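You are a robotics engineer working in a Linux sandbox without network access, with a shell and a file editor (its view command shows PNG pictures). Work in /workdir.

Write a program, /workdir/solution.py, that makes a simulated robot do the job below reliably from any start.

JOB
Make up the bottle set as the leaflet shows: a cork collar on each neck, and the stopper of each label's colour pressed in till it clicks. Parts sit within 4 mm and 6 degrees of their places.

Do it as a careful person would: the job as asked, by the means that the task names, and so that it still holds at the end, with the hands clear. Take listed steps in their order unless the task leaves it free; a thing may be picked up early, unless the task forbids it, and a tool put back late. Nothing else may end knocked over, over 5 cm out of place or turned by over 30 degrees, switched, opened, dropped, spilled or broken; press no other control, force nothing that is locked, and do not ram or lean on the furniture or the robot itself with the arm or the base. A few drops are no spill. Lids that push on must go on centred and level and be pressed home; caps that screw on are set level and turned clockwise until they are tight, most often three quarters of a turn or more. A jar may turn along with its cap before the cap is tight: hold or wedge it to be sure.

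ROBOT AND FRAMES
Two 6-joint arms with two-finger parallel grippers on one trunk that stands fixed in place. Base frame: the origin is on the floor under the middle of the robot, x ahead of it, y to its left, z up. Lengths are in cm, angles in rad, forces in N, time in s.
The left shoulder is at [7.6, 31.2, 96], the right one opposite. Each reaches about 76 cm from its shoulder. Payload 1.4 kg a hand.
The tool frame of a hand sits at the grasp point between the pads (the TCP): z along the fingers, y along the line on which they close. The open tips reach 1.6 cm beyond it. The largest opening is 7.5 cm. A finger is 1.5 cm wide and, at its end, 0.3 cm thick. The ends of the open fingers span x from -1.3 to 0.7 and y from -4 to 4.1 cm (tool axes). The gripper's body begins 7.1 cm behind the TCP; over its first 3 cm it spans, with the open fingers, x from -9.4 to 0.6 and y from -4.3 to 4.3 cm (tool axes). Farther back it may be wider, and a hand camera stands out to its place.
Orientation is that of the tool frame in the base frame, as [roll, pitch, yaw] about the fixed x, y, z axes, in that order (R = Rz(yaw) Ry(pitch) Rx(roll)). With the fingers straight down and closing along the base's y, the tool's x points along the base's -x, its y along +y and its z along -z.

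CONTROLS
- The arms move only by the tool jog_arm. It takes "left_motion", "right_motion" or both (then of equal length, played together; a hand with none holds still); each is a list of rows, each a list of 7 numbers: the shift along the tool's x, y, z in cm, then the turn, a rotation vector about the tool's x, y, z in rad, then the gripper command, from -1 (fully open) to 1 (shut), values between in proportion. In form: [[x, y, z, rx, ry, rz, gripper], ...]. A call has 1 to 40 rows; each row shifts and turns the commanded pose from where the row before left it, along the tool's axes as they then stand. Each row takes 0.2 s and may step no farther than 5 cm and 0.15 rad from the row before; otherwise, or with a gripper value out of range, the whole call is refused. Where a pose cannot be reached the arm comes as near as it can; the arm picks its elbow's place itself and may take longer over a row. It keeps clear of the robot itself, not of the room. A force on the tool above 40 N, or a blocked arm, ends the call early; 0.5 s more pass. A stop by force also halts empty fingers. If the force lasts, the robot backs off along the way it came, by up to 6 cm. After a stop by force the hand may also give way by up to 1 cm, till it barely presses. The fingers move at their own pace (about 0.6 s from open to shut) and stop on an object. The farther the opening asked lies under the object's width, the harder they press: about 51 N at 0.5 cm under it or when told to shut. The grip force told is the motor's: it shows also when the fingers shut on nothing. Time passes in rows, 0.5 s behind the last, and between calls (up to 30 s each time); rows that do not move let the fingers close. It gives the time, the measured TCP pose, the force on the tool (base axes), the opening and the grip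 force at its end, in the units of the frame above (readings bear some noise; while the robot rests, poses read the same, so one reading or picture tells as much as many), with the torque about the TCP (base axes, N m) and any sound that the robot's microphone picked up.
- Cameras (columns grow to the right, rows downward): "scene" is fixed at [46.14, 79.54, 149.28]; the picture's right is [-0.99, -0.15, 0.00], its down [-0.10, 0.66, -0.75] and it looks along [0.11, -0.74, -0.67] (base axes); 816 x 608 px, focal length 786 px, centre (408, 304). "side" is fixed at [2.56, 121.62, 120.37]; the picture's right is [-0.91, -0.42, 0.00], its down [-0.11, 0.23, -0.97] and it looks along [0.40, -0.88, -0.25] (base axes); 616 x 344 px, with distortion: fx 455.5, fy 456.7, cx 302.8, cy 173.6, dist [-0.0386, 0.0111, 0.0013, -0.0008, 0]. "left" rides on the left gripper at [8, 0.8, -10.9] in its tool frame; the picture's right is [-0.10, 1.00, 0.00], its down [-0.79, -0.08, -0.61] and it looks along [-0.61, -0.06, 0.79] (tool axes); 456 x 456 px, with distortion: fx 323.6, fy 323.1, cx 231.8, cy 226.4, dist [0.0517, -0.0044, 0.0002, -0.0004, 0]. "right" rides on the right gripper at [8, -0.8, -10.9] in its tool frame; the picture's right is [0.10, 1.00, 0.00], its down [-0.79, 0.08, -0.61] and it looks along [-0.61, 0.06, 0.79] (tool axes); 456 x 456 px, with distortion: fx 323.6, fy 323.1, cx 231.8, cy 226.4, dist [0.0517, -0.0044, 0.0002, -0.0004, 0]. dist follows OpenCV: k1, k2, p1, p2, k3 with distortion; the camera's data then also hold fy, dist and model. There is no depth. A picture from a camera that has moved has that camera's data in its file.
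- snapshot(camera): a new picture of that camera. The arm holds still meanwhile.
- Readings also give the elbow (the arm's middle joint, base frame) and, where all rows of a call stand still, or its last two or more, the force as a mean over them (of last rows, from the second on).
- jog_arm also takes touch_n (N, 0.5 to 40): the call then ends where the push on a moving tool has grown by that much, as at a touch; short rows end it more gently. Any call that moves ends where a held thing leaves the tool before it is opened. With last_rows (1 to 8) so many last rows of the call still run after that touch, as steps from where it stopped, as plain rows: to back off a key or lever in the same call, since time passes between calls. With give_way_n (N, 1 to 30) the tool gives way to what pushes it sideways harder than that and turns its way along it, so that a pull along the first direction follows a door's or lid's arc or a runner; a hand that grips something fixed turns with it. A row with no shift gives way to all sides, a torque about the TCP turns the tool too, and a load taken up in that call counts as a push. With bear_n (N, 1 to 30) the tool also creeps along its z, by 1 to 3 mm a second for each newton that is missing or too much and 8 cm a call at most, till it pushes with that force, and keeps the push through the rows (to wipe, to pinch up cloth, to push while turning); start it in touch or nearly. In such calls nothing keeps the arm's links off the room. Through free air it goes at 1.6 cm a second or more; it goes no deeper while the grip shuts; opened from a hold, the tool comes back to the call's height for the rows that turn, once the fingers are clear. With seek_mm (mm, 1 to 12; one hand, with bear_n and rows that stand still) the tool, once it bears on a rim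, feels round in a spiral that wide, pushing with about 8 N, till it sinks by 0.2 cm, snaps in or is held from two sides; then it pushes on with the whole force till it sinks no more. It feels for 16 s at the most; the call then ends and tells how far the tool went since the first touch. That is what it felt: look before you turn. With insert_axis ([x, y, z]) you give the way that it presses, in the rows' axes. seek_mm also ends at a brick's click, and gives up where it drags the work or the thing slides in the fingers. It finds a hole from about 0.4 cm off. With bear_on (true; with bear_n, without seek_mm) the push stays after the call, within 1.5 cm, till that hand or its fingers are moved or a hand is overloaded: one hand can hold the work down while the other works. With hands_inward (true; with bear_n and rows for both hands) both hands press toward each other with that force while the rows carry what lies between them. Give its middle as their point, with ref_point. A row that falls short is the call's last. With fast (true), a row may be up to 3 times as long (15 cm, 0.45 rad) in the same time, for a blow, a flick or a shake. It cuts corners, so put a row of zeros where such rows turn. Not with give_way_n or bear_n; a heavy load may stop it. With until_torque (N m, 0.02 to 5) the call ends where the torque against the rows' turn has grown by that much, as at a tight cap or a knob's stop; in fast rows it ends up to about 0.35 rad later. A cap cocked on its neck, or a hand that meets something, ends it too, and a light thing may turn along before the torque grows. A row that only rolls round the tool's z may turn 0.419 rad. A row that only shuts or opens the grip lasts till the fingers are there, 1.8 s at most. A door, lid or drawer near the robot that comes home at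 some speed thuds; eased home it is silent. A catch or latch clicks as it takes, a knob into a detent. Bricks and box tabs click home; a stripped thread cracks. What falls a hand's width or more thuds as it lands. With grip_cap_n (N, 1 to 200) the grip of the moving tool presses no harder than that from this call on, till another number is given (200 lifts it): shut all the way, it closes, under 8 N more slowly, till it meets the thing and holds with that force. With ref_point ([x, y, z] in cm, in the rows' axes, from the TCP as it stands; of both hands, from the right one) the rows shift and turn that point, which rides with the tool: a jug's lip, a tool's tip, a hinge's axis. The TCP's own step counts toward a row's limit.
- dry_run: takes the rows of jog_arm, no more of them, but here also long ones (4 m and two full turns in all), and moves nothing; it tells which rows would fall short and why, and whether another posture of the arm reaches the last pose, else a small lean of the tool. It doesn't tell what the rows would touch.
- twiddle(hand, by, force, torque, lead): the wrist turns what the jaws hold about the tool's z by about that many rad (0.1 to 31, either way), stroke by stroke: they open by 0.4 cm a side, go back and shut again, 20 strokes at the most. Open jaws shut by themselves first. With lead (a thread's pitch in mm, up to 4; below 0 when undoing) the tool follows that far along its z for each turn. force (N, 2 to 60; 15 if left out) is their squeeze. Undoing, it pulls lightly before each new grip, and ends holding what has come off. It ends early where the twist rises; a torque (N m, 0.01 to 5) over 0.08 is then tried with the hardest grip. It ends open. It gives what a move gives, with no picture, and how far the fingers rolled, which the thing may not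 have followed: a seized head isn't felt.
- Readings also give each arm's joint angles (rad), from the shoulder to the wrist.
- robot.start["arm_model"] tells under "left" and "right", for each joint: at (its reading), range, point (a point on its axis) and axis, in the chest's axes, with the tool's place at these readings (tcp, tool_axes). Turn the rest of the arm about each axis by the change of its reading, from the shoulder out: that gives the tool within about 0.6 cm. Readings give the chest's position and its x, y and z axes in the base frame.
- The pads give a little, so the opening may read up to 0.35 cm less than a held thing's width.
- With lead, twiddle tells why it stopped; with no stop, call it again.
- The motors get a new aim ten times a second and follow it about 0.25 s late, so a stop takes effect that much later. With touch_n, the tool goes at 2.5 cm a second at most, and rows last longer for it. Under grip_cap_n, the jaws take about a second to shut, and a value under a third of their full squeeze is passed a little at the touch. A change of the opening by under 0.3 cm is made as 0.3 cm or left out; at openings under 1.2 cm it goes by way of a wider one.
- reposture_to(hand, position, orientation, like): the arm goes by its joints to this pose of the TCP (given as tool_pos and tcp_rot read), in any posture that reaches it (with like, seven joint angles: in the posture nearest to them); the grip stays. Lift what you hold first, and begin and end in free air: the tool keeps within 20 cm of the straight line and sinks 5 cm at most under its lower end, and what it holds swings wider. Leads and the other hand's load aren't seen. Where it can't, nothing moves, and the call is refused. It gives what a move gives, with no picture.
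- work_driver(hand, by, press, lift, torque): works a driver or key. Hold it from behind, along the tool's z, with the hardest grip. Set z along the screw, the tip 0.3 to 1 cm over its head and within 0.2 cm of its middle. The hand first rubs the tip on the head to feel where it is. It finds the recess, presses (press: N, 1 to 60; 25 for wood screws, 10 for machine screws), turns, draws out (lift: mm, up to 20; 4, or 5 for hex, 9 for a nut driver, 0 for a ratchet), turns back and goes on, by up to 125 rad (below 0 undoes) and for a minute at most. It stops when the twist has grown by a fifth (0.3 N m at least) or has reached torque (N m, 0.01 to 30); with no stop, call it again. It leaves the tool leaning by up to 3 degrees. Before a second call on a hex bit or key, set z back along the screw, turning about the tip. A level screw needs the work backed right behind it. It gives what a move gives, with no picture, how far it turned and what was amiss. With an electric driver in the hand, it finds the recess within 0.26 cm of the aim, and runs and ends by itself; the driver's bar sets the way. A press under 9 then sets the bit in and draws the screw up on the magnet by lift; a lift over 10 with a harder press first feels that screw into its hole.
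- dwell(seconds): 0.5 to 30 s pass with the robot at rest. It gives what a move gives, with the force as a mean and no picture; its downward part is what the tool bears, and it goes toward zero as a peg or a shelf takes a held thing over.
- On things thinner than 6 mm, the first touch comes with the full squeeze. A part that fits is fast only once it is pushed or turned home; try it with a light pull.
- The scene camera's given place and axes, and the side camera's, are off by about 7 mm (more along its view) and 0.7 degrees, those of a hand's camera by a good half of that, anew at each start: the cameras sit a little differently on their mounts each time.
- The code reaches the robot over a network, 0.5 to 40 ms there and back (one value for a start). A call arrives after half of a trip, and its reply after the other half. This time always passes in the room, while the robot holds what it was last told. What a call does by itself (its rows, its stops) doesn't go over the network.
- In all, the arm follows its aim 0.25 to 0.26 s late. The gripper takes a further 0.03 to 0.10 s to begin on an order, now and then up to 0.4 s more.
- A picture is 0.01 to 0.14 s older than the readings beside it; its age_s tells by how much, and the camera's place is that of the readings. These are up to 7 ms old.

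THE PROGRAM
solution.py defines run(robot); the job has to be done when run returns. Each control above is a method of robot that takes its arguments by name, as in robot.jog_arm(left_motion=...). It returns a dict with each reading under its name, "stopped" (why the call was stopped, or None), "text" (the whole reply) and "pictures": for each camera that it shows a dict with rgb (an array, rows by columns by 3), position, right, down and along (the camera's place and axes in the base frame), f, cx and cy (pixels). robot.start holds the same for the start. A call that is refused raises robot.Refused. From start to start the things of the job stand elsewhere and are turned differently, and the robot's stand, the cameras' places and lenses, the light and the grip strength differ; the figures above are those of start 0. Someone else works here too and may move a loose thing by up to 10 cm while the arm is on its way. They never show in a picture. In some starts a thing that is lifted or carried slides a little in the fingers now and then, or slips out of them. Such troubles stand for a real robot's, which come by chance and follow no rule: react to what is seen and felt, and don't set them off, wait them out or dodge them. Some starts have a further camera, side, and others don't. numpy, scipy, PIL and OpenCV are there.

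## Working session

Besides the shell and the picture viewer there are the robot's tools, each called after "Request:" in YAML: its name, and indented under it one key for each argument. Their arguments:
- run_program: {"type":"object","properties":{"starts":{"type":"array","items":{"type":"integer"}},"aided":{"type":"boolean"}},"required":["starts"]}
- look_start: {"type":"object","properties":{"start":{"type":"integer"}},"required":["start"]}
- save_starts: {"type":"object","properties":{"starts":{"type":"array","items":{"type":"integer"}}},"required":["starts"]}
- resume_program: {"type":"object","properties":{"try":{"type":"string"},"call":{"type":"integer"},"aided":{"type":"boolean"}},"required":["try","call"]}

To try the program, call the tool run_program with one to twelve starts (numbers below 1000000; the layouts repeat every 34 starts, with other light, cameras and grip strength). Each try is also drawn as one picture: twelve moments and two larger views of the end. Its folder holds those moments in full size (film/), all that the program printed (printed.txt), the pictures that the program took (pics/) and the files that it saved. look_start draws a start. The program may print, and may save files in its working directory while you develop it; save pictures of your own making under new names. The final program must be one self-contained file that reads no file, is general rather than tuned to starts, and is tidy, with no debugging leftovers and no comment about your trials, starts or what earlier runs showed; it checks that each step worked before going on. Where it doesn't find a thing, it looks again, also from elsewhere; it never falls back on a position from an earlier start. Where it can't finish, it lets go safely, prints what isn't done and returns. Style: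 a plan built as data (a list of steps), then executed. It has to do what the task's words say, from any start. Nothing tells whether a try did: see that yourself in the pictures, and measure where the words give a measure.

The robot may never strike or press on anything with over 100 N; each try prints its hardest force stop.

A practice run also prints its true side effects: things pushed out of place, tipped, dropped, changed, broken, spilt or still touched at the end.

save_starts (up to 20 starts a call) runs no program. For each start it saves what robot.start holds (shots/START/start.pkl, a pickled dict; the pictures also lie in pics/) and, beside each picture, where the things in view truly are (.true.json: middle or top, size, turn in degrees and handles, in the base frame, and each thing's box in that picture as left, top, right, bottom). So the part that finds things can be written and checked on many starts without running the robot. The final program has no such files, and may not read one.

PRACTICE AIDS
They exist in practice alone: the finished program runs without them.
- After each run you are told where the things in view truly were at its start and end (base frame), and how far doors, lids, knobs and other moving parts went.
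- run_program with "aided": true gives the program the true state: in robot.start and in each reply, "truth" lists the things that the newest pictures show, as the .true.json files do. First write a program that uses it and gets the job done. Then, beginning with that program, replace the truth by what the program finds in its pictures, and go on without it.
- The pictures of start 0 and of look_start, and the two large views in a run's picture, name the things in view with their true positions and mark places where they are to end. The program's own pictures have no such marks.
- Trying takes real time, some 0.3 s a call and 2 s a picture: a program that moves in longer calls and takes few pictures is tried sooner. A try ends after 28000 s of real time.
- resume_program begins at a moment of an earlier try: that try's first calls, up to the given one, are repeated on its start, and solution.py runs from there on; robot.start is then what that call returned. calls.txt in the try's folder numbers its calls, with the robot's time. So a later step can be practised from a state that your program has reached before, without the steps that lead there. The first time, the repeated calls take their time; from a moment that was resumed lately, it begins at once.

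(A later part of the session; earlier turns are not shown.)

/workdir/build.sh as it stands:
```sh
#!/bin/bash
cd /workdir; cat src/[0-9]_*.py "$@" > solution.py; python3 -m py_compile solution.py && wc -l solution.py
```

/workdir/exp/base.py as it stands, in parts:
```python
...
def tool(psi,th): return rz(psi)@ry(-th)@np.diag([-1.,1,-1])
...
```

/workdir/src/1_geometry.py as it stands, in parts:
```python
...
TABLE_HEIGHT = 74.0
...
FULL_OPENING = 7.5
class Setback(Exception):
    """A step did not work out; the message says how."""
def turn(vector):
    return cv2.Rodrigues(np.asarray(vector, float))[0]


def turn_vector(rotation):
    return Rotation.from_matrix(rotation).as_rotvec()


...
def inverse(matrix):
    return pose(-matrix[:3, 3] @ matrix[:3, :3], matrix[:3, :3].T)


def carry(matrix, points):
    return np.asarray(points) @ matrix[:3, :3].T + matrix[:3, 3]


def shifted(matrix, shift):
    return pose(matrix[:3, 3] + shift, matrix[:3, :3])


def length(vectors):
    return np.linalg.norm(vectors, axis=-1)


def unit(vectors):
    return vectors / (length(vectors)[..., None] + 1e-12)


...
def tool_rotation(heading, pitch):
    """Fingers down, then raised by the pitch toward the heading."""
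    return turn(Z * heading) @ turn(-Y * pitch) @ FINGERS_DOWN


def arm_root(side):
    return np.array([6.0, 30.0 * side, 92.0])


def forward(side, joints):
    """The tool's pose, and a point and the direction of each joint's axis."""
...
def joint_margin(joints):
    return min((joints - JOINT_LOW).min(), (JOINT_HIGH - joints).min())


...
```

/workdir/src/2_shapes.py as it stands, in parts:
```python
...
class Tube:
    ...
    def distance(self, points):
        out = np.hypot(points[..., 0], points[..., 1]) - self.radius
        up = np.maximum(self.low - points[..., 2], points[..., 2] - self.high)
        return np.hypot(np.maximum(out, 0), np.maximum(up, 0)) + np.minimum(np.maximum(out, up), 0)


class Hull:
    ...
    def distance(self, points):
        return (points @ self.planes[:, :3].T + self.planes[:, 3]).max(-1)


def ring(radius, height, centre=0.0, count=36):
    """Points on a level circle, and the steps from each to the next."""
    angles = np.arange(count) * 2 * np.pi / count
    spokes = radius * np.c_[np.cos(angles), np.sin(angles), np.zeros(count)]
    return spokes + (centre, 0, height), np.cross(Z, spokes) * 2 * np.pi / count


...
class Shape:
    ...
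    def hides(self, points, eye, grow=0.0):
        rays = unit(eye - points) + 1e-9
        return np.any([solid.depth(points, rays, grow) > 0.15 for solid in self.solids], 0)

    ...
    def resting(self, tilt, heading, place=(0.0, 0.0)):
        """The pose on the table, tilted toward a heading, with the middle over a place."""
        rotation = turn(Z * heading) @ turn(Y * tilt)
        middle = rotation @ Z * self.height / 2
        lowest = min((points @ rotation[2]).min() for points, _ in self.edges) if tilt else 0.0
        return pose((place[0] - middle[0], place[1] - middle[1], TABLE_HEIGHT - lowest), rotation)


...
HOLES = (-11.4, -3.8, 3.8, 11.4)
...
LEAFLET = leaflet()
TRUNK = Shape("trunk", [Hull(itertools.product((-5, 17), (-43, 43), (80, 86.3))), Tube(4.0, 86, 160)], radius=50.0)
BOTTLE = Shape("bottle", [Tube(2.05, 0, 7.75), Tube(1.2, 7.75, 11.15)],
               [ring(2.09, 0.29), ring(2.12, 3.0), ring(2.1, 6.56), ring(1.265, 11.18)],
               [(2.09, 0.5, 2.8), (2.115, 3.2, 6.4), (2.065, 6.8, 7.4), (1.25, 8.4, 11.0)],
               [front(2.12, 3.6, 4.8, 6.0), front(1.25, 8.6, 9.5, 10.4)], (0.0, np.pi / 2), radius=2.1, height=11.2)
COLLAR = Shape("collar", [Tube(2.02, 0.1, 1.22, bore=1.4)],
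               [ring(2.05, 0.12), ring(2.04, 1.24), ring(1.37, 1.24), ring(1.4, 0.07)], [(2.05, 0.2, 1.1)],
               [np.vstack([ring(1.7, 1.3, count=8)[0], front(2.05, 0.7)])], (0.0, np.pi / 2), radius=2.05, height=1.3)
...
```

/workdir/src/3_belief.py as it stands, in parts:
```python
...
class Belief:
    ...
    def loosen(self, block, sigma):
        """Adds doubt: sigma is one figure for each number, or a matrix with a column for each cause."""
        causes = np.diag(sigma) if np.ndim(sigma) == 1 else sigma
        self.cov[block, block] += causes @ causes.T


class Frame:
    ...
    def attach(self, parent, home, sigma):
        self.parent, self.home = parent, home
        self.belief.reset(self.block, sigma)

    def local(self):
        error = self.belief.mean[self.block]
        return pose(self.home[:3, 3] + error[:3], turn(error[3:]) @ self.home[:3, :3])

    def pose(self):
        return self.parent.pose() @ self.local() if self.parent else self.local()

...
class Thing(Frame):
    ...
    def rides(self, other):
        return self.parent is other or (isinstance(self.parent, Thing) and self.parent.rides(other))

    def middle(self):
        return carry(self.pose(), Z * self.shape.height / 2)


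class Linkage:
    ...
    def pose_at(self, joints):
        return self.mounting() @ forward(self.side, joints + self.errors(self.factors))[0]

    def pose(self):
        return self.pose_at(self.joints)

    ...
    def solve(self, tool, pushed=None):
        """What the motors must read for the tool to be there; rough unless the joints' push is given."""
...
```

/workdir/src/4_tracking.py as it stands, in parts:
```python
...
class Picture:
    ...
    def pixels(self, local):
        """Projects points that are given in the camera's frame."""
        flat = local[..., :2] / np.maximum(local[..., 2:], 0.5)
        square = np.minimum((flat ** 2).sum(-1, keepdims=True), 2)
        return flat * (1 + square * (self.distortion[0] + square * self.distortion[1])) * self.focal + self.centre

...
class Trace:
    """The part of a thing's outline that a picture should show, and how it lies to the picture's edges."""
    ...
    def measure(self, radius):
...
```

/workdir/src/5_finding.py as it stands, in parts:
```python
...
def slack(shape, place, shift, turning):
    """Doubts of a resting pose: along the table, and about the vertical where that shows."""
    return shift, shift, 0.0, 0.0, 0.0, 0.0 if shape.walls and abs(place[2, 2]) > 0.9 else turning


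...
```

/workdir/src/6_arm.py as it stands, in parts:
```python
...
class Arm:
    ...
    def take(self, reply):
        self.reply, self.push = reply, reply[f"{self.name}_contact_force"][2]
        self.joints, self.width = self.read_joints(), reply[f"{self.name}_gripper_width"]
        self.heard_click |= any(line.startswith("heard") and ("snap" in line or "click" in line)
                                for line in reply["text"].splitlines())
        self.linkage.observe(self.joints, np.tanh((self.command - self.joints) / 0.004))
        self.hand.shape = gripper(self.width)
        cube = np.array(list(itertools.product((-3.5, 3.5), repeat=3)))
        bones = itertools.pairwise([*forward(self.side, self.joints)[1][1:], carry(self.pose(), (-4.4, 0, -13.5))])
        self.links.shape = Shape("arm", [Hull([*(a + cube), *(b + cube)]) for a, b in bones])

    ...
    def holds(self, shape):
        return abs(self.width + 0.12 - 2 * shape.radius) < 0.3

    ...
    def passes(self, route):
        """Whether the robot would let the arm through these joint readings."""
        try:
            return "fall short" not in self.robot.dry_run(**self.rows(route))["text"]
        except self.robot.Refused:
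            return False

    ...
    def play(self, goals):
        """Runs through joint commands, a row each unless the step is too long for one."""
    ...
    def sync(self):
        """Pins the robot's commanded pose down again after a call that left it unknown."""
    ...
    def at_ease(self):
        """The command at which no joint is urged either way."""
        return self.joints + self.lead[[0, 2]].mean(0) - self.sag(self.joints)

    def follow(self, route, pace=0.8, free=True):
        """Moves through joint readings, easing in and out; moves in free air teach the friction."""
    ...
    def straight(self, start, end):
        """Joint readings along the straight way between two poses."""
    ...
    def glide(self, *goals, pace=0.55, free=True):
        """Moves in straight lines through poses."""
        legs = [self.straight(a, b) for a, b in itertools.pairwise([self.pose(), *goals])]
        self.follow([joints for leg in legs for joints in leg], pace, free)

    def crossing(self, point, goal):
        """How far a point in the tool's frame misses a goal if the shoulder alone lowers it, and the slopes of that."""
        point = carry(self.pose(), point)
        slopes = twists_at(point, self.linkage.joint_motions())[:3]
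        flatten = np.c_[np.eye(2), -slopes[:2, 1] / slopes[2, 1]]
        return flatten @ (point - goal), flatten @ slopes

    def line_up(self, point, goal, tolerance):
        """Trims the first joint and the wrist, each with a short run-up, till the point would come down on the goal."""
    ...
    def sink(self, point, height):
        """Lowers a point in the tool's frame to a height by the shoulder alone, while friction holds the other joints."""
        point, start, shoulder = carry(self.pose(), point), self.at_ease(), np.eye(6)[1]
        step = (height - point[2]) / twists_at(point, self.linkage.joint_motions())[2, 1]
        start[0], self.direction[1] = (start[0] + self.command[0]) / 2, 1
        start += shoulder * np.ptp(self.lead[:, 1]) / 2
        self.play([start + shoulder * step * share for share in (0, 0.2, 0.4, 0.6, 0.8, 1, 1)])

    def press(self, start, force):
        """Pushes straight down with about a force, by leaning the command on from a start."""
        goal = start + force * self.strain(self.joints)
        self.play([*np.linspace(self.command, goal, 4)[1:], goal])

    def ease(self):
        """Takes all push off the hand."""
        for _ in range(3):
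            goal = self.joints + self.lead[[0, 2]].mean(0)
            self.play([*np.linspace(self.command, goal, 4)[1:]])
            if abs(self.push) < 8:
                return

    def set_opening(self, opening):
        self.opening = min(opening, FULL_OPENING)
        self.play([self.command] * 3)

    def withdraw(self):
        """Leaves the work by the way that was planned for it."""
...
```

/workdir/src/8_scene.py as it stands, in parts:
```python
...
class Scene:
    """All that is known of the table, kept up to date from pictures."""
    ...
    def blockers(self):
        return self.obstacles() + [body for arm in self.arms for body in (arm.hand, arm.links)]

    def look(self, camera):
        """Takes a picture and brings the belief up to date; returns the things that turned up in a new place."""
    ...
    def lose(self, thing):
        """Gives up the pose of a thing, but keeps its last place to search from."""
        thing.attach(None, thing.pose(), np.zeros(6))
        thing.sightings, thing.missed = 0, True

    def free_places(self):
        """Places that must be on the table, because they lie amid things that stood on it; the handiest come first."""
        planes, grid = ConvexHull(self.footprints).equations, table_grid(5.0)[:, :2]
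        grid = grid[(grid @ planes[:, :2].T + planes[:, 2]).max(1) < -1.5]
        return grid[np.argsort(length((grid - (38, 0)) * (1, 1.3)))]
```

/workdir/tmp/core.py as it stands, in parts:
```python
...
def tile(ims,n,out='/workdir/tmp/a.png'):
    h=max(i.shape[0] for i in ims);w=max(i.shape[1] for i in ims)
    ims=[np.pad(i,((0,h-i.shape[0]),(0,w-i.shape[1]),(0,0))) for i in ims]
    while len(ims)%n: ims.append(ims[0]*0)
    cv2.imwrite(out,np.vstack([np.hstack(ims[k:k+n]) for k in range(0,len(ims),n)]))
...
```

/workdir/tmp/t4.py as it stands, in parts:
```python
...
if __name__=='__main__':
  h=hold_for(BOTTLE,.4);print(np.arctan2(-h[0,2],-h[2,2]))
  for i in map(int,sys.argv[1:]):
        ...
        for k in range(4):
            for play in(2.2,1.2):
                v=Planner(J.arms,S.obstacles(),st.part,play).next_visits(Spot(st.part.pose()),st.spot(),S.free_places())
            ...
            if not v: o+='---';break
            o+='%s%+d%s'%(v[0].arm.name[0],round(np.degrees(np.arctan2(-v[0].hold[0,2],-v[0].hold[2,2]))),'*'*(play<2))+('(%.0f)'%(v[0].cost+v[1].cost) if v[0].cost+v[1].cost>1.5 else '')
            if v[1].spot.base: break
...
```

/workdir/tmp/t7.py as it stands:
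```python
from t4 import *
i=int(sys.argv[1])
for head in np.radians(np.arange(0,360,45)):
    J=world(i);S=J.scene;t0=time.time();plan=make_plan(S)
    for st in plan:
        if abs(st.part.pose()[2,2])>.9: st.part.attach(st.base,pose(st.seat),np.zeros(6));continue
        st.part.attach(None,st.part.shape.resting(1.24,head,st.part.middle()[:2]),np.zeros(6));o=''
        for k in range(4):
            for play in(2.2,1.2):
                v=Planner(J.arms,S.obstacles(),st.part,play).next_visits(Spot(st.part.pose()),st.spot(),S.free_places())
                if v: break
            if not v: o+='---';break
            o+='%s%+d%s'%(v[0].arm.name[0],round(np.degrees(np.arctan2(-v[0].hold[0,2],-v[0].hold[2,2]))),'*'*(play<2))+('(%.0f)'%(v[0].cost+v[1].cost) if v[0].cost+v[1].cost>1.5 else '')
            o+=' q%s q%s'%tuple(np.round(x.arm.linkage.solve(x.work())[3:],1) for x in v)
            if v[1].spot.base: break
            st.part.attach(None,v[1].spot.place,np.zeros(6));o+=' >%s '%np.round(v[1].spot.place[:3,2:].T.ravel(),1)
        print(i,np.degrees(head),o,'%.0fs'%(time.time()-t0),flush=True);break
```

```bash
cd /workdir; export OMP_NUM_THREADS=1 OPENBLAS_NUM_THREADS=1; cat > src/7_planning.py <<'E'
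# ------------------------------------------------------------------ planning

CEILING = TABLE_HEIGHT + 16.0
PITCHES = sorted(np.radians(np.r_[-60:45:5, 45:63:2.5, 70:151:10, -150:-69:10]), key=lambda pitch: abs(pitch - 0.25))
SPINS = [pose(rotation=turn(Z * angle)) for angle in np.radians(np.arange(0, 360, 10))]
PINCH = np.array([0.0, 0.0, 0.9])
GRIP_HEIGHT = {"bottle": 5.4, "collar": 0.95, "stopper": 2.8}
RELAY_COST = 2.5


@dataclass
class Margins:
    """The fingers' play round a part, the gaps kept to things and the table, the elbow's least bend, and the pinch."""
    play: float
    gap: float
    table: float
    elbow: float
    pinch: np.ndarray


MARGINS = (Margins(2.2, 0.3, 0.8, 0.5, PINCH), Margins(1.2, 0.3, 0.5, 0.42, PINCH),
           Margins(0.8, -0.15, 0.2, 0.35, PINCH + (-0.25, 0, 0.35)))


def hold_for(shape, pitch, pinch):
    """The pose in the tool's frame of a round part that is gripped at a pitch to its axis."""
    rotation = tool_rotation(0, pitch).T
    return pose(pinch - rotation @ Z * GRIP_HEIGHT[shape.name], rotation)


def hand_balls(opening):
    """Centres and radii of balls that stand for the hand, in the tool's frame."""
    balls = []
    for z, sign in itertools.product((1.4, 0.4, -0.6, -1.6, -3, -4.4, -5.8, -7.1), (1, -1)):
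        back, thick = np.interp(-z, (-1.6, 0, 7.1), (-0.5, -1.9, -8)), np.interp(-z, (-1.4, 1.3, 7.1), (0.3, 0.7, 3.1))
        balls += [(x, sign * (opening / 2 + y), z, 0) for x in (0.7, back / 2, back) for y in (0, thick)]
    balls += [(x, y, -8.3, 1.5) for x in (-8, -5.6, -3.2, -0.8) for y in (-3.2, 0, 3.2)]
    balls += [(-4.4, 0, z, 3) for z in (-12, -15, -18)] + [(-9.5, 0, -19.5, 4)]
    balls += [(x, 0, -12.5, 1.1) for x in (0, 2, 4, 6)]
    balls += [(x, y, z, 0.4) for x, z in ((7.7, -11.85), (9, -10.85), (10, -12.15), (8.7, -13.15)) for y in (-1.7, 0, 1.7)]
    return np.array(balls)


def part_balls(shape, hold):
    """The same for a part whose pose in the tool's frame is hold."""
    points = np.vstack([ring(solid.radius + 0.05, z, count=10)[0] for solid in shape.solids
                        for z in np.linspace(solid.low, solid.high, 2 + int((solid.high - solid.low) / 3))])
    return np.c_[carry(hold, points), np.zeros(len(points))]


def lowest(balls, tool):
    return (balls[:, :3] @ tool[2, :3] - balls[:, 3]).min() + tool[2, 3]


class Obstacles:
    """Things as they are believed to stand, for measuring gaps to them."""

    def __init__(self, things):
        self.entries = [(thing, inverse(thing.pose()), thing.position()) for thing in things]

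    def gap(self, centres, radii, skip=None):
        least = np.inf
        for thing, back, position in self.entries:
            extent = thing.shape.radius + 3 + (thing.shape.height if back[2, 2] < 0.9 else 0)
            near = length(centres[:, :2] - position[:2]) - radii < extent
            if thing is not skip and near.any():
                least = min(least, (thing.shape.distance(carry(back, centres[near])) - radii[near]).min())
        return least

    def sweep(self, balls, start, end, skip=None):
        """The least gap of balls on a straight way."""
        shift = end[:3, 3] - start[:3, 3]
        centres = carry(start, balls[:, :3]) + np.linspace(0, 1, int(length(shift) / 1.2) + 2)[:, None, None] * shift
        return self.gap(centres.reshape(-1, 3), np.tile(balls[:, 3], len(centres)), skip)

    def hide(self, target, eye, base):
        """Whether anything but the base and what it bears stands between the eye and a target."""
        return any(thing.shape.hides(carry(back, [target]), carry(back, eye), 0.4).any()
                   for thing, back, _ in self.entries if not base or not (thing is base or thing.rides(base)))


@dataclass(eq=False)
class Spot:
    """A pose for a part, how far it must rise from there to be free, and what it sits in or on."""
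    place: np.ndarray
    rise: float = 1.2
    base: Thing = None


@dataclass
class Visit:
    """A way for a hand down to a spot: from the perch to the lifted pose, then straight down to its work."""
    arm: Arm
    spot: Spot
    spin: np.ndarray
    hold: np.ndarray
    opening: float
    cost: float = 0.0
    lifted: np.ndarray = None
    perch: np.ndarray = None

    def work(self):
        return self.spot.place @ self.spin @ inverse(self.hold)

    def resembles(self, other):
        step = inverse(self.work()) @ other.work()
        return self.arm is other.arm and length(step[:3, 3]) < 2 and length(turn_vector(step[:3, :3])) < 0.3


class Planner:
    """Rates ways of taking and placing one part."""

    def __init__(self, arms, things, part, margins, barred=()):
        self.arms, self.part, self.margins, self.barred = arms, part, margins, barred
        self.obstacles = Obstacles(thing for thing in things if thing is not part)
        self.opening = 2 * part.shape.radius + margins.play
        self.hand = hand_balls(self.opening)
        self.holder = next((arm for arm in arms if arm.load is part), None)
        self.visits = {}

    def posture_cost(self, arm, tool):
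        joints = arm.linkage.solve(tool)
        if joints is None or joint_margin(joints) < 0.06 or joints[2] < self.margins.elbow or abs(joints[0]) > 1.9:
            return np.inf
        return (max(0, 0.2 - joint_margin(joints)) * 8 + max(0, 0.9 - joints[2]) * 4
                + 0.5 * (joints[4] - np.pi / 2) ** 2 + 0.1 * joints[5] ** 2)

    def complete(self, visit):
        """Adds the best way out, and the cost of tight gaps and of a blocked view; false if there is none."""
        arm, work, base, obstacles = visit.arm, visit.work(), visit.spot.base, self.obstacles
        lifted = visit.lifted = shifted(work, Z * visit.spot.rise)
        points = forward(arm.side, arm.linkage.solve(work))[1]
        gap = min(obstacles.sweep(self.hand, work, lifted), obstacles.gap(np.linspace(points[2], points[4], 8), np.full(8, 4.0)))
        if gap < self.margins.gap or any(visit.resembles(other) for other in self.barred):
            return False
        held, target = part_balls(self.part.shape, visit.hold), carry(visit.spot.place, Z * self.part.shape.height / 2)
        climb = max(CEILING - lowest(np.vstack([self.hand, held]), lifted), 3.0)
        inward = unit((arm_root(arm.side) - target) * (1, 1, 0))
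        ways = []
        for penalty, way in ((0, -work[:3, 2]), (0.15, Z - work[:3, 2]), (0.3, Z), (0.4, Z + 0.35 * inward - work[:3, 2] / 2)):
            perch = shifted(lifted, way * climb / way[2])
            posture = max(self.posture_cost(arm, place) for place in (lifted, perch))
            if np.isfinite(posture):
                tight = min(gap, obstacles.sweep(self.hand, lifted, perch), obstacles.sweep(held, lifted, perch, base) + 0.3)
                blocked = np.mean([obstacles.hide(target, carry(place, (8, 0, -10.9)), base) for place in (lifted, perch)])
                if tight >= self.margins.gap:
                    ways.append((penalty + 0.3 * posture + 1.5 * max(0, 1.8 - tight) ** 2 + 1.5 * blocked, perch))
                    if tight > 1.8 and not blocked:
                        break
        if ways:
            extra, visit.perch = min(ways, key=lambda option: option[0])
            visit.cost += extra
        return bool(ways)

    def best_visit(self, arm, spot, hold):
        """The best workable visit to a spot with the part held so, if there is one."""
        options, best, bound = [], None, np.inf
        for spin in SPINS:
            visit = Visit(arm, spot, spin, hold, self.opening)
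            work = visit.work()
            if (work[2, 2] < -0.45 and abs(work[2, 1]) < 0.55 and lowest(self.hand, work) > TABLE_HEIGHT - 0.1
                    and lowest(self.hand[self.hand[:, 2] < -3], work) > TABLE_HEIGHT + self.margins.table):
                visit.cost = self.posture_cost(arm, work) + 4 * abs(work[2, 1])
                options.append(visit)
        for visit in sorted(options, key=lambda option: option.cost):
            if visit.cost < bound - 0.15 and self.complete(visit) and visit.cost < bound:
                best, bound = visit, visit.cost
        return best

    def visit(self, arm, spot, pitch):
        if (arm, spot, pitch) not in self.visits:
            self.visits[arm, spot, pitch] = self.best_visit(arm, spot, hold_for(self.part.shape, pitch, self.margins.pinch))
        return self.visits[arm, spot, pitch]

    def transfer(self, start, goal, bound=np.inf):
        """The cost and the visits of the cheapest way from start to goal in one grip; no start means from the hand."""
        if start is None:
            placing = self.best_visit(self.holder, goal, self.part.local())
            return (placing.cost, [placing]) if placing and placing.cost < bound else (np.inf, [])
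        best = []
        for pitch, arm in itertools.product(PITCHES, self.arms):
            cost = (5 if goal.base else 1) * min(abs(pitch - 0.25), 1.3) ** 2
            for spot in (goal, start) if goal.base else (start, goal):
                visit = self.visit(arm, spot, pitch) if cost < bound - 0.15 else None
                cost += visit.cost if visit else np.inf
            if cost < bound:
                bound, best = cost, [self.visit(arm, start, pitch), self.visit(arm, goal, pitch)]
        return (bound if best else np.inf), best

    def stations(self, goal, places, tier):
        """Where the part may go next, with the cost of going on: the goal, then standing rests, then lying ones."""
        if tier == 0:
            return [(0.0, goal)]
        shape = self.part.shape
        room = np.array([shape.radius if tier == 1 else shape.height / 2 + 1])
        free = [place for place in places if self.obstacles.gap(np.array([[*place, TABLE_HEIGHT + 1]]), room) > 2.5]
        rests = [Spot(shape.resting(0, 0, place)) for place in free[:12 if tier == 1 else 4]]
        if tier == 1:
            return [(RELAY_COST + self.transfer(rest, goal)[0], rest) for rest in rests]
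        stations = []
        for rest, heading in itertools.product(rests, np.radians(np.arange(0, 360, 45))):
            lying, tipped = (Spot(shape.resting(tilt, heading, rest.place[:2, 3])) for tilt in (shape.tilts[1], 1.8))
            onward = 2 * RELAY_COST + self.transfer(lying, rest)[0]
            stations += [(onward, lying), (onward + 1, tipped)]
        return stations

    def next_visits(self, start, goal, places):
        """The visits of the best next move: a taking and a placing, or a placing alone for a part in a hand."""
        if start and not any(self.visit(arm, start, pitch) for pitch in PITCHES for arm in self.arms):
            return []
        least, best = np.inf, []
        for tier in range(3):
            if least < (0, RELAY_COST + 1, np.inf)[tier]:
                break
            for onward, spot in sorted(self.stations(goal, places, tier), key=lambda station: station[0]):
                cost, visits = self.transfer(start, spot, least - onward) if onward < least else (np.inf, [])
                if visits:
                    least, best = onward + cost, visits
        return best


E
cd tmp; python3 - <<'E'
for f in ('t4.py','t7.py'):
    s=open(f).read().replace('for play in(2.2,1.2):','for play in MARGINS:').replace("'*'*(play<2)","'*'*[m.play for m in MARGINS].index(play.play)").replace("h=hold_for(BOTTLE,.4);print(np.arctan2(-h[0,2],-h[2,2]))","pass")
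    open(f,'w').write(s)
E
(timeout 500 python3 t7.py 12 > p1.txt 2>&1 ) & timeout 500 python3 t7.py 22 > p2.txt 2>&1; timeout 60 python3 t4.py 0 3 27 >> p2.txt 2>&1; wait; cat p1.txt p2.txt
```

```text
12 0.0 r+63**(8) q[1.  1.4 0.2] q[-0.3  1.6  0. ] 6s
12 45.0 l+53(6) q[0.8 1.2 1.3] q[-0.2  1.4 -0.1] 2s
12 90.0 r+45(3) q[ 1.   2.  -0.7] q[0.4 1.6 0. ] 2s
12 135.0 r+40(3) q[ 0.5  2.1 -1.6] q[0.6 1.6 0. ] 3s
12 180.0 l+35**(7) q[-0.1  2.  -1.9] q[0.4 1.6 0. ] 7s
12 225.0 l+53**(8) q[ 0.7  2.  -1.1] q[-0.2  1.4 -0.1] 6s
12 270.0 r-45(4) q[ 0.5  1.1 -1.2] q[0.4 0.8 1.6] >[ 0.  0.  1. 37.  0. 74.] l+20 q[0.4 1.6 0.1] q[0.9 1.6 0. ] 3s
12 315.0 r+60**(6) q[0.9 1.4 1. ] q[-0.8  1.  -0.4] >[ 0.  0.  1. 32.  5. 74.] l+20 q[ 0.2  1.5 -0.1] q[0.9 1.6 0. ] 7s
22 0.0 r+80(2) q[0.8 1.6 0.3] q[0.7 1.7 1.4] >[ 0.7 -0.7  0.3 35.9 -3.9 74.8] r+40 q[1.  1.1 1.1] q[ 0.2  1.5 -0. ] 26s
22 45.0 r+80(2) q[ 0.8  1.5 -0.4] q[0.7 1.7 1.4] >[ 0.7 -0.7  0.3 35.9 -3.9 74.8] r+40 q[1.  1.1 1.1] q[ 0.2  1.5 -0. ] 27s
22 90.0 r+45(6) q[ 0.9  2.1 -0.8] q[-0.   1.5 -0. ] 4s
22 135.0 r+30**(10) q[ 0.9  2.3 -1.9] q[ 0.5  1.5 -0. ] 11s
22 180.0 r-25(6) q[-0.4  2.   0.2] q[ 1.1  2.  -1.5] 4s
22 225.0 r-45(4) q[ 0.2  1.3 -0.5] q[0.4 0.8 1.6] >[ 0.  0.  1. 37.  0. 74.] r+15 q[0.5 1.6 0.1] q[ 0.9  1.5 -0. ] 5s
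22 270.0 l+120**(7) q[ 0.1  1.1 -0.6] q[0.5 1.6 0.1] >[ 0.7 -0.7 -0.2 35.8 -3.8 76.2] r+80 q[0.9 1.2 1.2] q[0.7 1.7 1.4] >[ 0.7 -0.7  0.3 35.9 -3.9 74.8] r+40 q[1.  1.1 1.1] q[ 0.2  1.5 -0. ] 64s
22 315.0 r+50(5) q[1.  1.1 0.7] q[-0.2  1.5 -0. ] 4s
 0 l+30 l+25 l+20 l+35 r+35 l+45 l+45 r+53*(3)>l+20 l+35 r+48 l+35(3) l+20 11s
 3 l+15 l+25 l+15 l+15 r+30 r+48 r+50(2) l+40(2) l+15 r+48 l+48 l+35 17s
27 l+48 l+40 l+30 l+40 r+48(2) r+30 l+30 l+25 --- r+30 r+40 l+25 5s
```

```bash
cd /workdir; cat > src/9_job.py <<'E'
# ------------------------------------------------------------------ the job

@dataclass(eq=False)
class Step:
    """Puts a part into its seat, which is given as the place of its foot in the frame of its base."""
    stage: int
    words: str
    part: Thing
    base: Thing
    seat: tuple
    clicks: bool = False
    needs: list = field(default_factory=list)
    done: bool = False

    def rim(self):
        """How far the mouth of the seat lies over the seat."""
        return self.base.shape.height - self.seat[2]

    def spot(self):
        return Spot(self.base.pose() @ pose(self.seat), self.rim() + 0.8, self.base)

    def offset(self):
        """Where the part's foot is, from its seat."""
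        return carry(inverse(self.base.pose()), self.part.position()) - self.seat

    def due(self):
        return not self.done and all(need.done for need in self.needs)


def make_plan(scene):
    """The leaflet's steps: bottles from the far end of the stand on, then collars, then stoppers."""
    holes = carry(scene.stand.pose(), np.outer(HOLES, X))
    collars = sorted(scene.collars, key=lambda collar: collar.position()[1])
    ranks = np.argsort(np.argsort(holes[:, 1]))
    plan = []
    for index in np.argsort(-length(holes - arm_root(1))):
        bottle, collar, stopper = scene.bottles[index], collars[ranks[index]], scene.stoppers[index]
        stand_up = Step(1, f"stand the {bottle.name} in its hole", bottle, scene.stand, (HOLES[index], 0, 0.8))
        slip_on = Step(2, f"put a collar on the {bottle.name}", collar, bottle, (0, 0, 7.8), needs=[stand_up])
        press_in = Step(3, f"press the {stopper.name} into the {bottle.name}", stopper, bottle, (0, 0, 9.3),
                        clicks=True, needs=[stand_up, slip_on])
        plan += [stand_up, slip_on, press_in]
    return sorted(plan, key=lambda step: step.stage)


class Job:
    """Carries out steps with the arms, checking each move against pictures and readings."""
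    AIMS = ((0, 0), (0, 0), (0.15, 0), (-0.1, 0.12), (-0.1, -0.12), (0.25, 0.1))  # outward and across, for each try
    ROUNDS, ATTEMPTS = 3, 7

    def __init__(self, robot):
        self.scene = Scene(robot)
        self.arms, self.belief, self.barred = self.scene.arms, self.scene.belief, []

    # moving about

    @staticmethod
    def lookout(arm, heading, radius, height, pitch):
        place = arm_root(arm.side) * (1, 1, 0) + (radius * np.cos(heading), radius * np.sin(heading), height)
        return pose(place, tool_rotation(heading, pitch))

    def route(self, arm, goal):
        """Joint readings that lead to a high pose above the things, drawn in as far as the leaflet requires."""
        balls = hand_balls(FULL_OPENING)
        if arm.load:
            balls = np.vstack([balls, part_balls(arm.load.shape, arm.load.local())])
        tall = Obstacles(thing for thing in self.scene.obstacles() if thing.shape in (LEAFLET, TRUNK))
        end, drawn_in = arm.linkage.solve(goal), arm.linkage.solve(self.lookout(arm, 0, 25, 104, 0.3))
        if end is None:
            raise Setback(f"the {arm.name} arm cannot reach there")
        routes = []
        for pull in (0.0, 0.4, 1.0):
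            route, gap = [], np.inf
            for share in np.linspace(0, 1, 13)[1:-1]:
                joints = arm.joints + share * (end - arm.joints)
                joints[1:4] += pull * min(1, 3 * share, 3 - 3 * share) * (drawn_in - joints)[1:4]
                tool = arm.linkage.pose_at(joints)
                joints[1] -= max(0, CEILING - 0.5 - lowest(balls, tool)) / length(tool[:2, 3] - arm_root(arm.side)[:2])
                gap = min(gap, tall.gap(carry(arm.linkage.pose_at(joints), balls[:, :3]), balls[:, 3]))
                route.append(joints)
            routes.append((min(gap, 2.5) - 0.2 * pull, route + [end]))
        return max(routes, key=lambda option: option[0])[1]

    def travel(self, arm, goal):
        self.clear_for(arm)
        arm.sync()
        arm.parked = False
        arm.follow(self.route(arm, goal))

    def clear_for(self, worker):
        """Parks the other arms at the sides."""
        for arm in self.arms:
            if arm is not worker and not arm.parked:
                arm.sync()
                arm.follow(self.route(arm, self.lookout(arm, 0.7 * arm.side, 17, 104, 0.17)))
                arm.parked = True

    # looking

    def look_at(self, target, arm, swing=0.0, radius=None):
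        """Points a hand's camera at a place on the table and takes a picture."""
        way = target[:2] - arm_root(arm.side)[:2]
        heading = np.clip(np.arctan2(way[1], way[0]) + swing, -1.3, 1.3)
        radius = radius or np.clip(length(way) - 17, 17, 42)
        goal = self.lookout(arm, heading, radius, 104, np.interp(length(way), (20, 60), (-0.08, 0.3)))
        self.clear_for(arm)
        if arm.passes(self.route(arm, goal)):
            self.travel(arm, goal)
            self.scene.look(arm.name)

    def look_over(self):
        """Takes a picture of the whole table with the arms out of the way."""
        self.clear_for(None)
        self.scene.look("scene")

    def nearest_first(self, place):
        return sorted(self.arms, key=lambda arm: length(place - arm_root(arm.side)))

    def locate(self, thing, enough=1):
        """Looks from more and more places till a thing has been seen often enough."""
        last = thing.position()
        near, far = self.nearest_first(last)
        views = [(last, near, 0.0), None, (last, far, 0.0), (last, near, 0.3), (last, near, -0.3)] if last.any() else [None]
        views += [(np.array([x, y * arm.side]), arm, 0.0) for arm in (near, far)
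                  for x, y in ((25, 55), (55, 50), (62, 22), (55, -5), (30, 0), (27, 28))]
        for count, view in enumerate(views):
            if thing.sightings >= enough and not thing.missed:
                break
            self.scene.thorough = count > 0
            if count == 4 and thing.missed and thing is not self.scene.stand:
                self.scene.lose(thing)
            self.look_at(*view) if view else self.look_over()
        self.scene.thorough = False
        return thing.sightings >= enough and not thing.missed

    def survey(self):
        """Finds all things, and the front of the stand."""
        scene = self.scene
        self.look_over()
        for arm in self.arms:
            for heading in (-0.6, 0.25):
                self.travel(arm, self.lookout(arm, heading * arm.side, 22, 106, 0.35))
                scene.look(arm.name)
        for thing in scene.things:
            self.locate(thing, 1 if thing is scene.leaflet else 2)
        scene.footprints = [thing.position()[:2] for thing in scene.things if thing.sightings]
        if not scene.stand.sightings:
            raise Setback("the stand is nowhere to be seen")
        for radius, arm in itertools.product((17, 30), self.arms):
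            if scene.plate_evidence < 0.3:
                self.look_at(scene.stand.position(), arm, radius=radius)
        if scene.plate_evidence < 0.05:
            raise Setback("the front of the stand cannot be told")

    def check(self, arm, thing):
        """Takes a picture with a hand's camera; the work goes on only if all is as it was planned for."""
        for moved in self.scene.look(arm.name):
            if moved is thing or (thing and thing.rides(moved)) or length((moved.position() - arm.pose()[:3, 3])[:2]) < 25:
                raise Setback(f"the {moved.name} is not where it was")
        for needed in self.scene.things:
            if needed.missed and thing and (needed is thing or thing.rides(needed)):
                raise Setback(f"the {needed.name} is not to be seen")

    # handling

    def holder_of(self, part):
        return next((arm for arm in self.arms if arm.load is part), None)

    def next_visit(self, step, tiers=(0, 1, 2)):
        """The first visit of the best next move of a step's part that the robot can follow."""
        part, goal = step.part, step.spot()
        start = Spot(part.pose(), goal.rise, step.base) if part.parent is step.base else Spot(part.pose())
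        for margins in MARGINS:
            for _ in range(5):
                planner = Planner(self.arms, self.scene.obstacles(), part, margins, self.barred)
                visits = planner.next_visits(None if planner.holder else start, goal, self.scene.free_places(), tiers)
                if not visits:
                    break
                arm = visits[0].arm
                self.clear_for(arm)
                refused = [visit for visit in visits if not arm.passes(self.route(arm, visit.perch) + arm.straight(
                    visit.perch, visit.lifted) + arm.straight(visit.lifted, visit.work()))]
                if not refused:
                    return visits[0]
                self.barred += refused
        raise Setback(f"no hand has a way for the {part.name}")

    def come_to(self, visit, thing):
        self.travel(visit.arm, visit.perch)
        self.check(visit.arm, thing)
        visit.arm.way_out = [visit.lifted, visit.perch]

    def take(self, part, visit):
        arm = visit.arm

        def work(height=0.0):
            return shifted(part.pose() @ visit.spin @ inverse(visit.hold), Z * height)

        arm.opening = visit.opening
        self.come_to(visit, part)
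        arm.glide(work(visit.spot.rise), work(0.5))
        self.check(arm, part)
        for _ in range(3):
            arm.glide(work(), free=False)
            error = length(carry(inverse(work()) @ arm.pose(), PINCH) - PINCH)
            if error < 0.25:
                break
        if error > 0.6:
            self.barred.append(visit)
            raise Setback(f"the hand did not get down to the {part.name}")
        arm.set_opening(0)
        if not arm.holds(part.shape):
            arm.set_opening(visit.opening)
            part.missed = True
            raise Setback(f"the fingers did not close on the {part.name}")
        seen = inverse(arm.pose()) @ part.pose()
        pinch = carry(seen, Z * GRIP_HEIGHT[part.shape.name]) * (1, 0, 1)
        hold = hold_for(part.shape, np.arctan2(-seen[0, 2], -seen[2, 2]), pinch)
        part.attach(arm.linkage, hold, (0.1, 0.04, 0.06, 0.008, 0.02, 0))
        arm.load = part
        arm.withdraw()
        self.scene.look(arm.name)

    def let_go(self, visit, base, place, doubts):
        arm, part = visit.arm, visit.arm.load
        arm.ease()
        arm.load, part.missed = None, False
        part.attach(base, place, doubts)
        arm.set_opening(visit.opening)

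    def set_down(self, part, visit):
        """Leaves the part on the table, to be taken again in another way."""
        arm, place = visit.arm, visit.spot.place @ visit.spin

        def work(height):
            return shifted(place @ inverse(part.local()), Z * height)

        self.come_to(visit, None)
        arm.glide(work(1.2), work(0.7))
        self.check(arm, None)
        arm.glide(work(-0.15), free=False)
        arm.press(arm.command, 1.5)
        place[:2, 3] = part.position()[:2]
        self.let_go(visit, None, place, slack(part.shape, place, 0.3, 0.1))
        arm.withdraw()
        self.scene.look(arm.name)

    def jostle(self, base):
        """Allows for what a touch may have done to the stand and to a bottle in it."""
        self.belief.loosen(self.scene.stand.block, (0.06, 0.06, 0, 0, 0, 0.004))
        if base.shape is BOTTLE:
            self.belief.loosen(base.block, (0.04, 0.04, 0, 0.002, 0.002, 0))

    def enter(self, step, visit):
        """Brings the held part into the mouth of its seat, trying afresh where it lands on the rim."""
        arm, part, rim = visit.arm, step.part, step.rim()
        for outward, across in self.AIMS:
            arm.glide(*(self.over_seat(step, visit, rim + height) for height in (1.8, 0.8)))
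            self.check(arm, step.base)
            mouth = carry(step.base.pose(), step.seat + Z * rim)
            away = unit((mouth - arm_root(arm.side)) * (1, 1, 0))
            mouth += (outward + 0.03) * away + across * np.cross(Z, away)
            arm.line_up(part.local()[:3, 3], mouth, 0.12 if part.shape is BOTTLE else 0.07)
            arm.sink(part.local()[:3, 3], mouth[2] - 1.3)
            self.jostle(step.base)
            if step.offset()[2] < rim - 0.5:
                return
            arm.ease()
        self.barred.append(visit)
        raise Setback(f"the {part.name} does not find its way in")

    @staticmethod
    def over_seat(step, visit, height):
        """The tool's pose that holds the part at a height over its seat."""
        return shifted(step.spot().place, Z * height) @ visit.spin @ inverse(step.part.local())

    def seat(self, step, visit):
        """Lowers the held part into its seat, presses it home and lets go."""
        arm, part = visit.arm, step.part
        self.come_to(visit, step.base)
        arm.heard_click = False
        self.enter(step, visit)
        arm.glide(self.over_seat(step, visit, -0.1), pace=0.25, free=False)
        start = (arm.command + arm.at_ease()) / 2
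        for force in range(6, 48, 5) if step.clicks else (4, 8, 12, 16):
            if arm.heard_click or arm.push > 32 or (not step.clicks and force > 4 and step.offset()[2] < 0.25):
                break
            arm.press(start, force)
        self.jostle(step.base)
        if not (arm.heard_click if step.clicks else step.offset()[2] < 0.5):
            arm.ease()
            raise Setback(f"the {part.name} does not go home")
        doubts = (0.06, 0.06, 0.03, 0.003, 0.003, 0) if part.shape is BOTTLE else (0.08, 0.08, 0.15, 0.01, 0.01, 0)
        self.let_go(visit, step.base, pose(step.seat), doubts)
        step.done = True
        arm.withdraw()
        self.scene.look(arm.name)

    def recover(self, step):
        """Brings the hands up after a setback, and notes where a part that has left them may be."""
        for arm in self.arms:
            for _ in range(4):
                if arm.load and not arm.holds(arm.load.shape):
                    over_seat = arm.load is step.part and length(step.offset()[:2]) < 1.0
                    self.scene.lose(arm.load)
                    if over_seat:
                        step.part.attach(step.base, pose(step.seat), (0.1, 0.1, 0.3, 0.03, 0.03, 0))
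                        step.part.sightings = 2
                    arm.load, arm.opening = None, max(arm.width, 2 * arm.load.shape.radius + 0.8)
                try:
                    arm.set_opening(0 if arm.load else arm.opening)
                    arm.withdraw()
                    break
                except Setback:
                    continue

    def attempt(self, step):
        """Makes the next move of a step."""
        part = step.part
        for thing in (self.scene.stand, step.base, part):
            if not self.holder_of(thing) and not self.locate(thing):
                raise Setback(f"the {thing.name} is nowhere to be seen")
        if part.parent is step.base and not step.clicks and step.offset()[2] < 0.25:
            step.done = True
        elif not self.holder_of(part):
            self.take(part, self.next_visit(step))
        elif (visit := self.next_visit(step)).spot.base:
            self.seat(step, visit)
        else:
            self.set_down(part, visit)

    def pursue(self, step, plan):
        """Works on a step till it is done or has failed too often; the hands end empty."""
        setbacks = 0
        for _ in range(4 * self.ATTEMPTS):
            for other in plan:
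                other.done &= other.part.parent is other.base
            giving_up = not step.due() or setbacks >= self.ATTEMPTS
            if giving_up and not self.holder_of(step.part):
                return
            try:
                self.set_down(step.part, self.next_visit(step, (1, 2))) if giving_up else self.attempt(step)
            except Setback as setback:
                print(f"{step.words}: {setback}")
                setbacks += 1
                self.recover(step)

    def review(self, plan):
        """Looks at the stand; a step whose part has left its seat is due again."""
        stand = self.scene.stand
        self.look_at(stand.position(), self.nearest_first(stand.position())[0])
        for step in plan:
            if step.done and self.locate(stand):
                step.done = self.locate(step.part) and step.part.parent is step.base and step.offset()[2] < 0.4

    def execute(self, plan):
        for stage in sorted({step.stage for step in plan}):
            steps = [step for step in plan if step.stage <= stage]
            for _ in range(self.ROUNDS):
                if not any(step.due() for step in steps):
                    break
                self.barred = []
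                for step in steps:
                    self.pursue(step, plan)
                self.review(steps)


def run(robot):
    job, plan = Job(robot), []
    try:
        job.survey()
        plan = make_plan(job.scene)
        job.execute(plan)
        job.clear_for(None)
    except Setback as setback:
        print("stopped:", setback)
    for words in [step.words for step in plan if not step.done] if plan else ["the whole job"]:
        print("not done:", words)
E
python3 - <<'E'
p='src/7_planning.py';s=open(p).read()
s=s.replace("def next_visits(self, start, goal, places):","def next_visits(self, start, goal, places, tiers=(0, 1, 2)):").replace("for tier in range(3):","for tier in tiers:")
open(p,'w').write(s)
E
cat > exp/dev.py <<'E'


# ---- development logging
import time as _time, pickle as _pickle
_log = open("log.txt", "w")
_state = dict(n=0, t=0.0, job=None, truth={})
np.set_printoptions(precision=2, suppress=True, linewidth=200)
_print = print
def L(*a):
    _print("%6.1f" % _state["t"], *a, file=_log, flush=True)
def print(*a):
    L("PRINT", *a); _print("%.0f" % _state["t"], *a)
def _wrap(cls, name, before=None, after=None):
    f = getattr(cls, name)
    def g(self, *a, **k):
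        if before: before(self, *a, **k)
        r = f(self, *a, **k)
        if after: after(self, r, *a, **k)
        return r
    setattr(cls, name, g)
def _took(self, r, reply):
    _state["t"] = reply.get("t", _state["t"])
    heard = [l for l in reply["text"].splitlines() if l.startswith("heard")]
    if heard or reply.get("stopped"): L("   ", self.name, heard, reply.get("stopped"))
_wrap(Arm, "take", after=_took)
_track = track
def track(picture, things, blockers, least=0.4):
    r = _track(picture, things, blockers, least)
    if _state["job"] and picture.camera.belief is _state["job"].belief:
        _state["pic"] = picture; _state.setdefault("traces", {}).update(r)
    return r
def _short(t): return t.name.replace(" bottle", "B").replace(" stopper", "S").replace("cork collar", "C%d" % (_state["job"].scene.collars.index(t) if t.shape is COLLAR else 0))
def _looked(self, r, camera):
    pic, traces = _state["pic"], _state.pop("traces", {})
    _state["n"] += 1
    L("look %d %s" % (_state["n"], camera), " ".join("%s:%.2f%s" % (_short(t), tr.support, "!" * t.missed) for t, tr in traces.items() if tr.share > 0.3),
      "NEW " + " ".join("%s%s%s" % (_short(t), t.middle(), "" if t.pose()[2, 2] > 0.9 else "tilt%.0f" % np.degrees(np.arccos(t.pose()[2, 2]))) for t in r) if r else "")
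    for arm in self.arms:
        if arm.load and arm.name == camera:
            h = arm.load.local(); L("     hold", carry(h, Z * GRIP_HEIGHT[arm.load.shape.name]), "pitch %.1f" % np.degrees(np.arctan2(-h[0, 2], -h[2, 2])), "w", arm.width)
    sc = 2 if camera != "scene" else 1.5
    im = cv2.resize(pic.rgb, None, fx=sc, fy=sc, interpolation=cv2.INTER_CUBIC)[..., ::-1].copy()
    for t in self.things:
        if t.sightings:
            tr = Trace(pic, t, self.blockers())
            if len(tr.points) > 3:
                tr.measure(2)
                for u, o, s in zip(tr.pixels, tr.offsets, tr.sharpness):
                    cv2.circle(im, tuple(((u + .5) * sc - .5).round().astype(int)), 1, (0, 255, 0) if s > .4 and abs(o) < 1 else (0, 0, 255), -1)
                cv2.putText(im, "%s %.2f" % (_short(t), tr.support), tuple((tr.pixels.mean(0) * sc).astype(int)), 0, .45, (255, 0, 255), 1)
    cv2.imwrite("o%03d.jpg" % _state["n"], im, [cv2.IMWRITE_JPEG_QUALITY, 85])
_wrap(Scene, "look", after=_looked)
def _made(self, r, robot): _state["job"] = self
_wrap(Job, "__init__", after=_made)
def _surveyed(self, r):
    L("SURVEY plate %.2f" % self.scene.plate_evidence, "stand yaw %.0f" % np.degrees(np.arctan2(*self.scene.stand.pose()[1::-1, 0])), " ".join("%s%s*%d" % (_short(t), t.middle()[:2], t.sightings) for t in self.scene.things))
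_wrap(Job, "survey", after=_surveyed)
def _visit(self, v, step, *a):
    L("VISIT", step.words, v.arm.name, "held" if v.arm.load else "take", "pitch %.0f" % np.degrees(np.arctan2(-v.hold[0, 2], -v.hold[2, 2])), "cost %.1f open %.1f" % (v.cost, v.opening), "at", v.spot.place[:3, 3], "q", v.arm.linkage.solve(v.work()), "cpu %.0f" % _time.process_time())
    _state["step"] = step
_wrap(Job, "next_visit", after=_visit)
def _st(name):
    def after(self, r, *a, **k):
        st = _state.get("step")
        L("    ", name, "off", st.offset() if st and self.load else "", "F", np.array(self.reply[self.name + "_contact_force"]), "c-q", ((self.command - self.joints) * 1e3).round().astype(int), *(["arg", a[-1]] if name in ("press", "set_opening") else []), "w", self.width)
    _wrap(Arm, name, after=after)
for _n in ("line_up", "sink", "press", "ease", "set_opening"): _st(_n)
def _lined(self, r, point, goal, tol): L("      miss", self.crossing(point, goal)[0])
_wrap(Arm, "line_up", after=_lined)
def _glided(self, r, *goals, **k):
    e = inverse(goals[-1]) @ self.pose(); st = _state.get("step")
    L("     glide err", self.pose()[:3, 3] - goals[-1][:3, 3], "%.1fdeg" % np.degrees(length(turn_vector(e[:3, :3]))), "F", np.array(self.reply[self.name + "_contact_force"]), *(["off", st.offset()] if st and self.load and length(st.offset()) < 7 else []))
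_wrap(Arm, "glide", after=_glided)
_run = run
def run(robot):
    _run(robot)
    j = _state["job"]
    L("END", [(a.name, j.belief.mean[a.linkage.terms[0]], a.lead[[0, 2]] * 1e3) for a in j.arms])
    _print("end t=%.0f looks=%d cpu=%.0f" % (_state["t"], _state["n"], _time.process_time()))
E
./build.sh exp/dev.py
```

```text
1809 solution.py
```

Request:
run_program:
  starts: [11,4]

```text
start 11: the program crashed; ended at 27 s after 9 calls; force stops 0; side effects: none; picture: runs/012_start11/film.png
truly, at the start (base frame, cm): bottle stand middle [43.7, 20.4, 75.5], turned -88.0 degrees; green trial bottle middle [32.2, 35.5, 79.6], turned -21.0 degrees; cork neck collar middle [32.1, 4.8, 74.6], turned -8.0 degrees; brown trial bottle middle [55.3, 34.4, 79.6], turned -48.0 degrees; cork neck collar middle [40.0, -10.9, 74.6], turned -157.0 degrees; blue trial bottle middle [38.3, 53.3, 79.6], turned -25.0 degrees; cork neck collar middle [28.8, -14.4, 74.6], turned -3.0 degrees; clear trial bottle middle [32.1, 20.9, 79.6], turned 133.0 degrees; cork neck collar middle [57.6, 13.6, 74.6], turned 34.0 degrees; red trial stopper middle [51.9, 5.8, 75.7], turned 178.0 degrees; black trial stopper middle [54.9, 20.6, 75.7], turned 150.0 degrees; white trial stopper middle [27.5, 28.2, 75.7], turned 171.0 degrees; yellow trial stopper middle [53.4, -13.7, 75.7], turned 103.0 degrees; stopper holder middle [40.0, -3.5, 75.2], turned -90.0 degrees
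truly, at the end (base frame, cm): bottle stand middle [43.7, 20.4, 75.5], turned -88.0 degrees; green trial bottle middle [32.2, 35.5, 79.6], turned -21.0 degrees; cork neck collar middle [32.1, 4.8, 74.6], turned -8.0 degrees; brown trial bottle middle [55.3, 34.4, 79.6], turned -48.0 degrees; cork neck collar middle [40.0, -10.9, 74.6], turned -157.0 degrees; blue trial bottle middle [38.3, 53.3, 79.6], turned -25.0 degrees; cork neck collar middle [28.8, -14.4, 74.6], turned -3.0 degrees; clear trial bottle middle [32.1, 20.9, 79.6], turned 133.0 degrees; cork neck collar middle [57.6, 13.6, 74.6], turned 34.0 degrees; red trial stopper middle [51.9, 5.8, 75.7], turned 178.0 degrees; black trial stopper middle [54.9, 20.6, 75.7], turned 150.0 degrees; white trial stopper middle [27.5, 28.2, 75.7], turned 171.0 degrees; yellow trial stopper middle [53.4, -13.7, 75.7], turned 103.0 degrees
Traceback (most recent call last):
  File "solution.py", line 1806, in run
    _run(robot)
    ~~~~^^^^^^^
  File "solution.py", line 1723, in run
    job.survey()
    ~~~~~~~~~~^^
  File "solution.py", line 1747, in g
    r = f(self, *a, **k)
  File "solution.py", line 1495, in survey
    scene.look(arm.name)
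    ~~~~~~~~~~^^^^^^^^^^
  File "solution.py", line 1747, in g
    r = f(self, *a, **k)
  File "solution.py", line 1286, in look
    thing.sightings += (merits[thing] > 0.3) - (thing.missed and thing.sightings == 1)
                       ~~~~~~~~~~~~~~~~~~~~~~^~~~~~~~~~~~~~~~~~~~~~~~~~~~~~~~~~~~~~~~~
TypeError: numpy boolean subtract, the `-` operator, is not supported, use the bitwise_xor, the `^` operator, or the logical_xor function instead.

start 4: the program crashed; ended at 21 s after 7 calls; force stops 0; side effects: none; picture: runs/012_start4/film.png
truly, at the start (base frame, cm): bottle stand middle [40.1, -6.3, 75.5], turned 3.0 degrees; green trial bottle middle [41.3, 42.5, 79.6], turned 167.0 degrees; cork neck collar middle [27.1, -31.3, 74.6], turned -57.0 degrees; brown trial bottle middle [25.4, 21.5, 79.6], turned 28.0 degrees; cork neck collar middle [31.9, -15.7, 74.6], turned 123.0 degrees; blue trial bottle middle [47.0, 2.7, 79.6], turned -21.0 degrees; cork neck collar middle [39.8, -16.4, 74.6], turned 151.0 degrees; clear trial bottle middle [43.3, 30.4, 79.6], turned 153.0 degrees; cork neck collar middle [40.0, -33.3, 74.6], turned 116.0 degrees; red trial stopper middle [37.4, 6.7, 75.7], turned 99.0 degrees; black trial stopper middle [51.4, -40.5, 75.7], turned 41.0 degrees; white trial stopper middle [28.1, -44.7, 75.7], turned 22.0 degrees; yellow trial stopper middle [64.7, -27.8, 75.7], turned 177.0 degrees; stopper holder middle [40.0, -23.5, 75.2], turned -90.0 degrees; leaflet middle [68.8, 6.4, 87.3], turned -92.0 degrees
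truly, at the end (base frame, cm): bottle stand middle [40.1, -6.3, 75.5], turned 3.0 degrees; green trial bottle middle [41.3, 42.5, 79.6], turned 167.0 degrees; cork neck collar middle [27.1, -31.3, 74.6], turned -57.0 degrees; brown trial bottle middle [25.4, 21.5, 79.6], turned 28.0 degrees; cork neck collar middle [31.9, -15.7, 74.6], turned 123.0 degrees; blue trial bottle middle [47.0, 2.7, 79.6], turned -21.0 degrees; cork neck collar middle [39.8, -16.4, 74.6], turned 151.0 degrees; clear trial bottle middle [43.3, 30.4, 79.6], turned 153.0 degrees; cork neck collar middle [40.0, -33.3, 74.6], turned 116.0 degrees; red trial stopper middle [37.4, 6.7, 75.7], turned 99.0 degrees; black trial stopper middle [51.4, -40.5, 75.7], turned 41.0 degrees; white trial stopper middle [28.1, -44.7, 75.7], turned 22.0 degrees; yellow trial stopper middle [64.7, -27.8, 75.7], turned 177.0 degrees; stopper holder middle [40.0, -23.5, 75.2], turned -90.0 degrees
Traceback (most recent call last):
  File "solution.py", line 1806, in run
    _run(robot)
    ~~~~^^^^^^^
  File "solution.py", line 1723, in run
    job.survey()
    ~~~~~~~~~~^^
  File "solution.py", line 1747, in g
    r = f(self, *a, **k)
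  File "solution.py", line 1495, in survey
    scene.look(arm.name)
    ~~~~~~~~~~^^^^^^^^^^
  File "solution.py", line 1747, in g
    r = f(self, *a, **k)
  File "solution.py", line 1286, in look
    thing.sightings += (merits[thing] > 0.3) - (thing.missed and thing.sightings == 1)
                       ~~~~~~~~~~~~~~~~~~~~~~^~~~~~~~~~~~~~~~~~~~~~~~~~~~~~~~~~~~~~~~~
TypeError: numpy boolean subtract, the `-` operator, is not supported, use the bitwise_xor, the `^` operator, or the logical_xor function instead.
```

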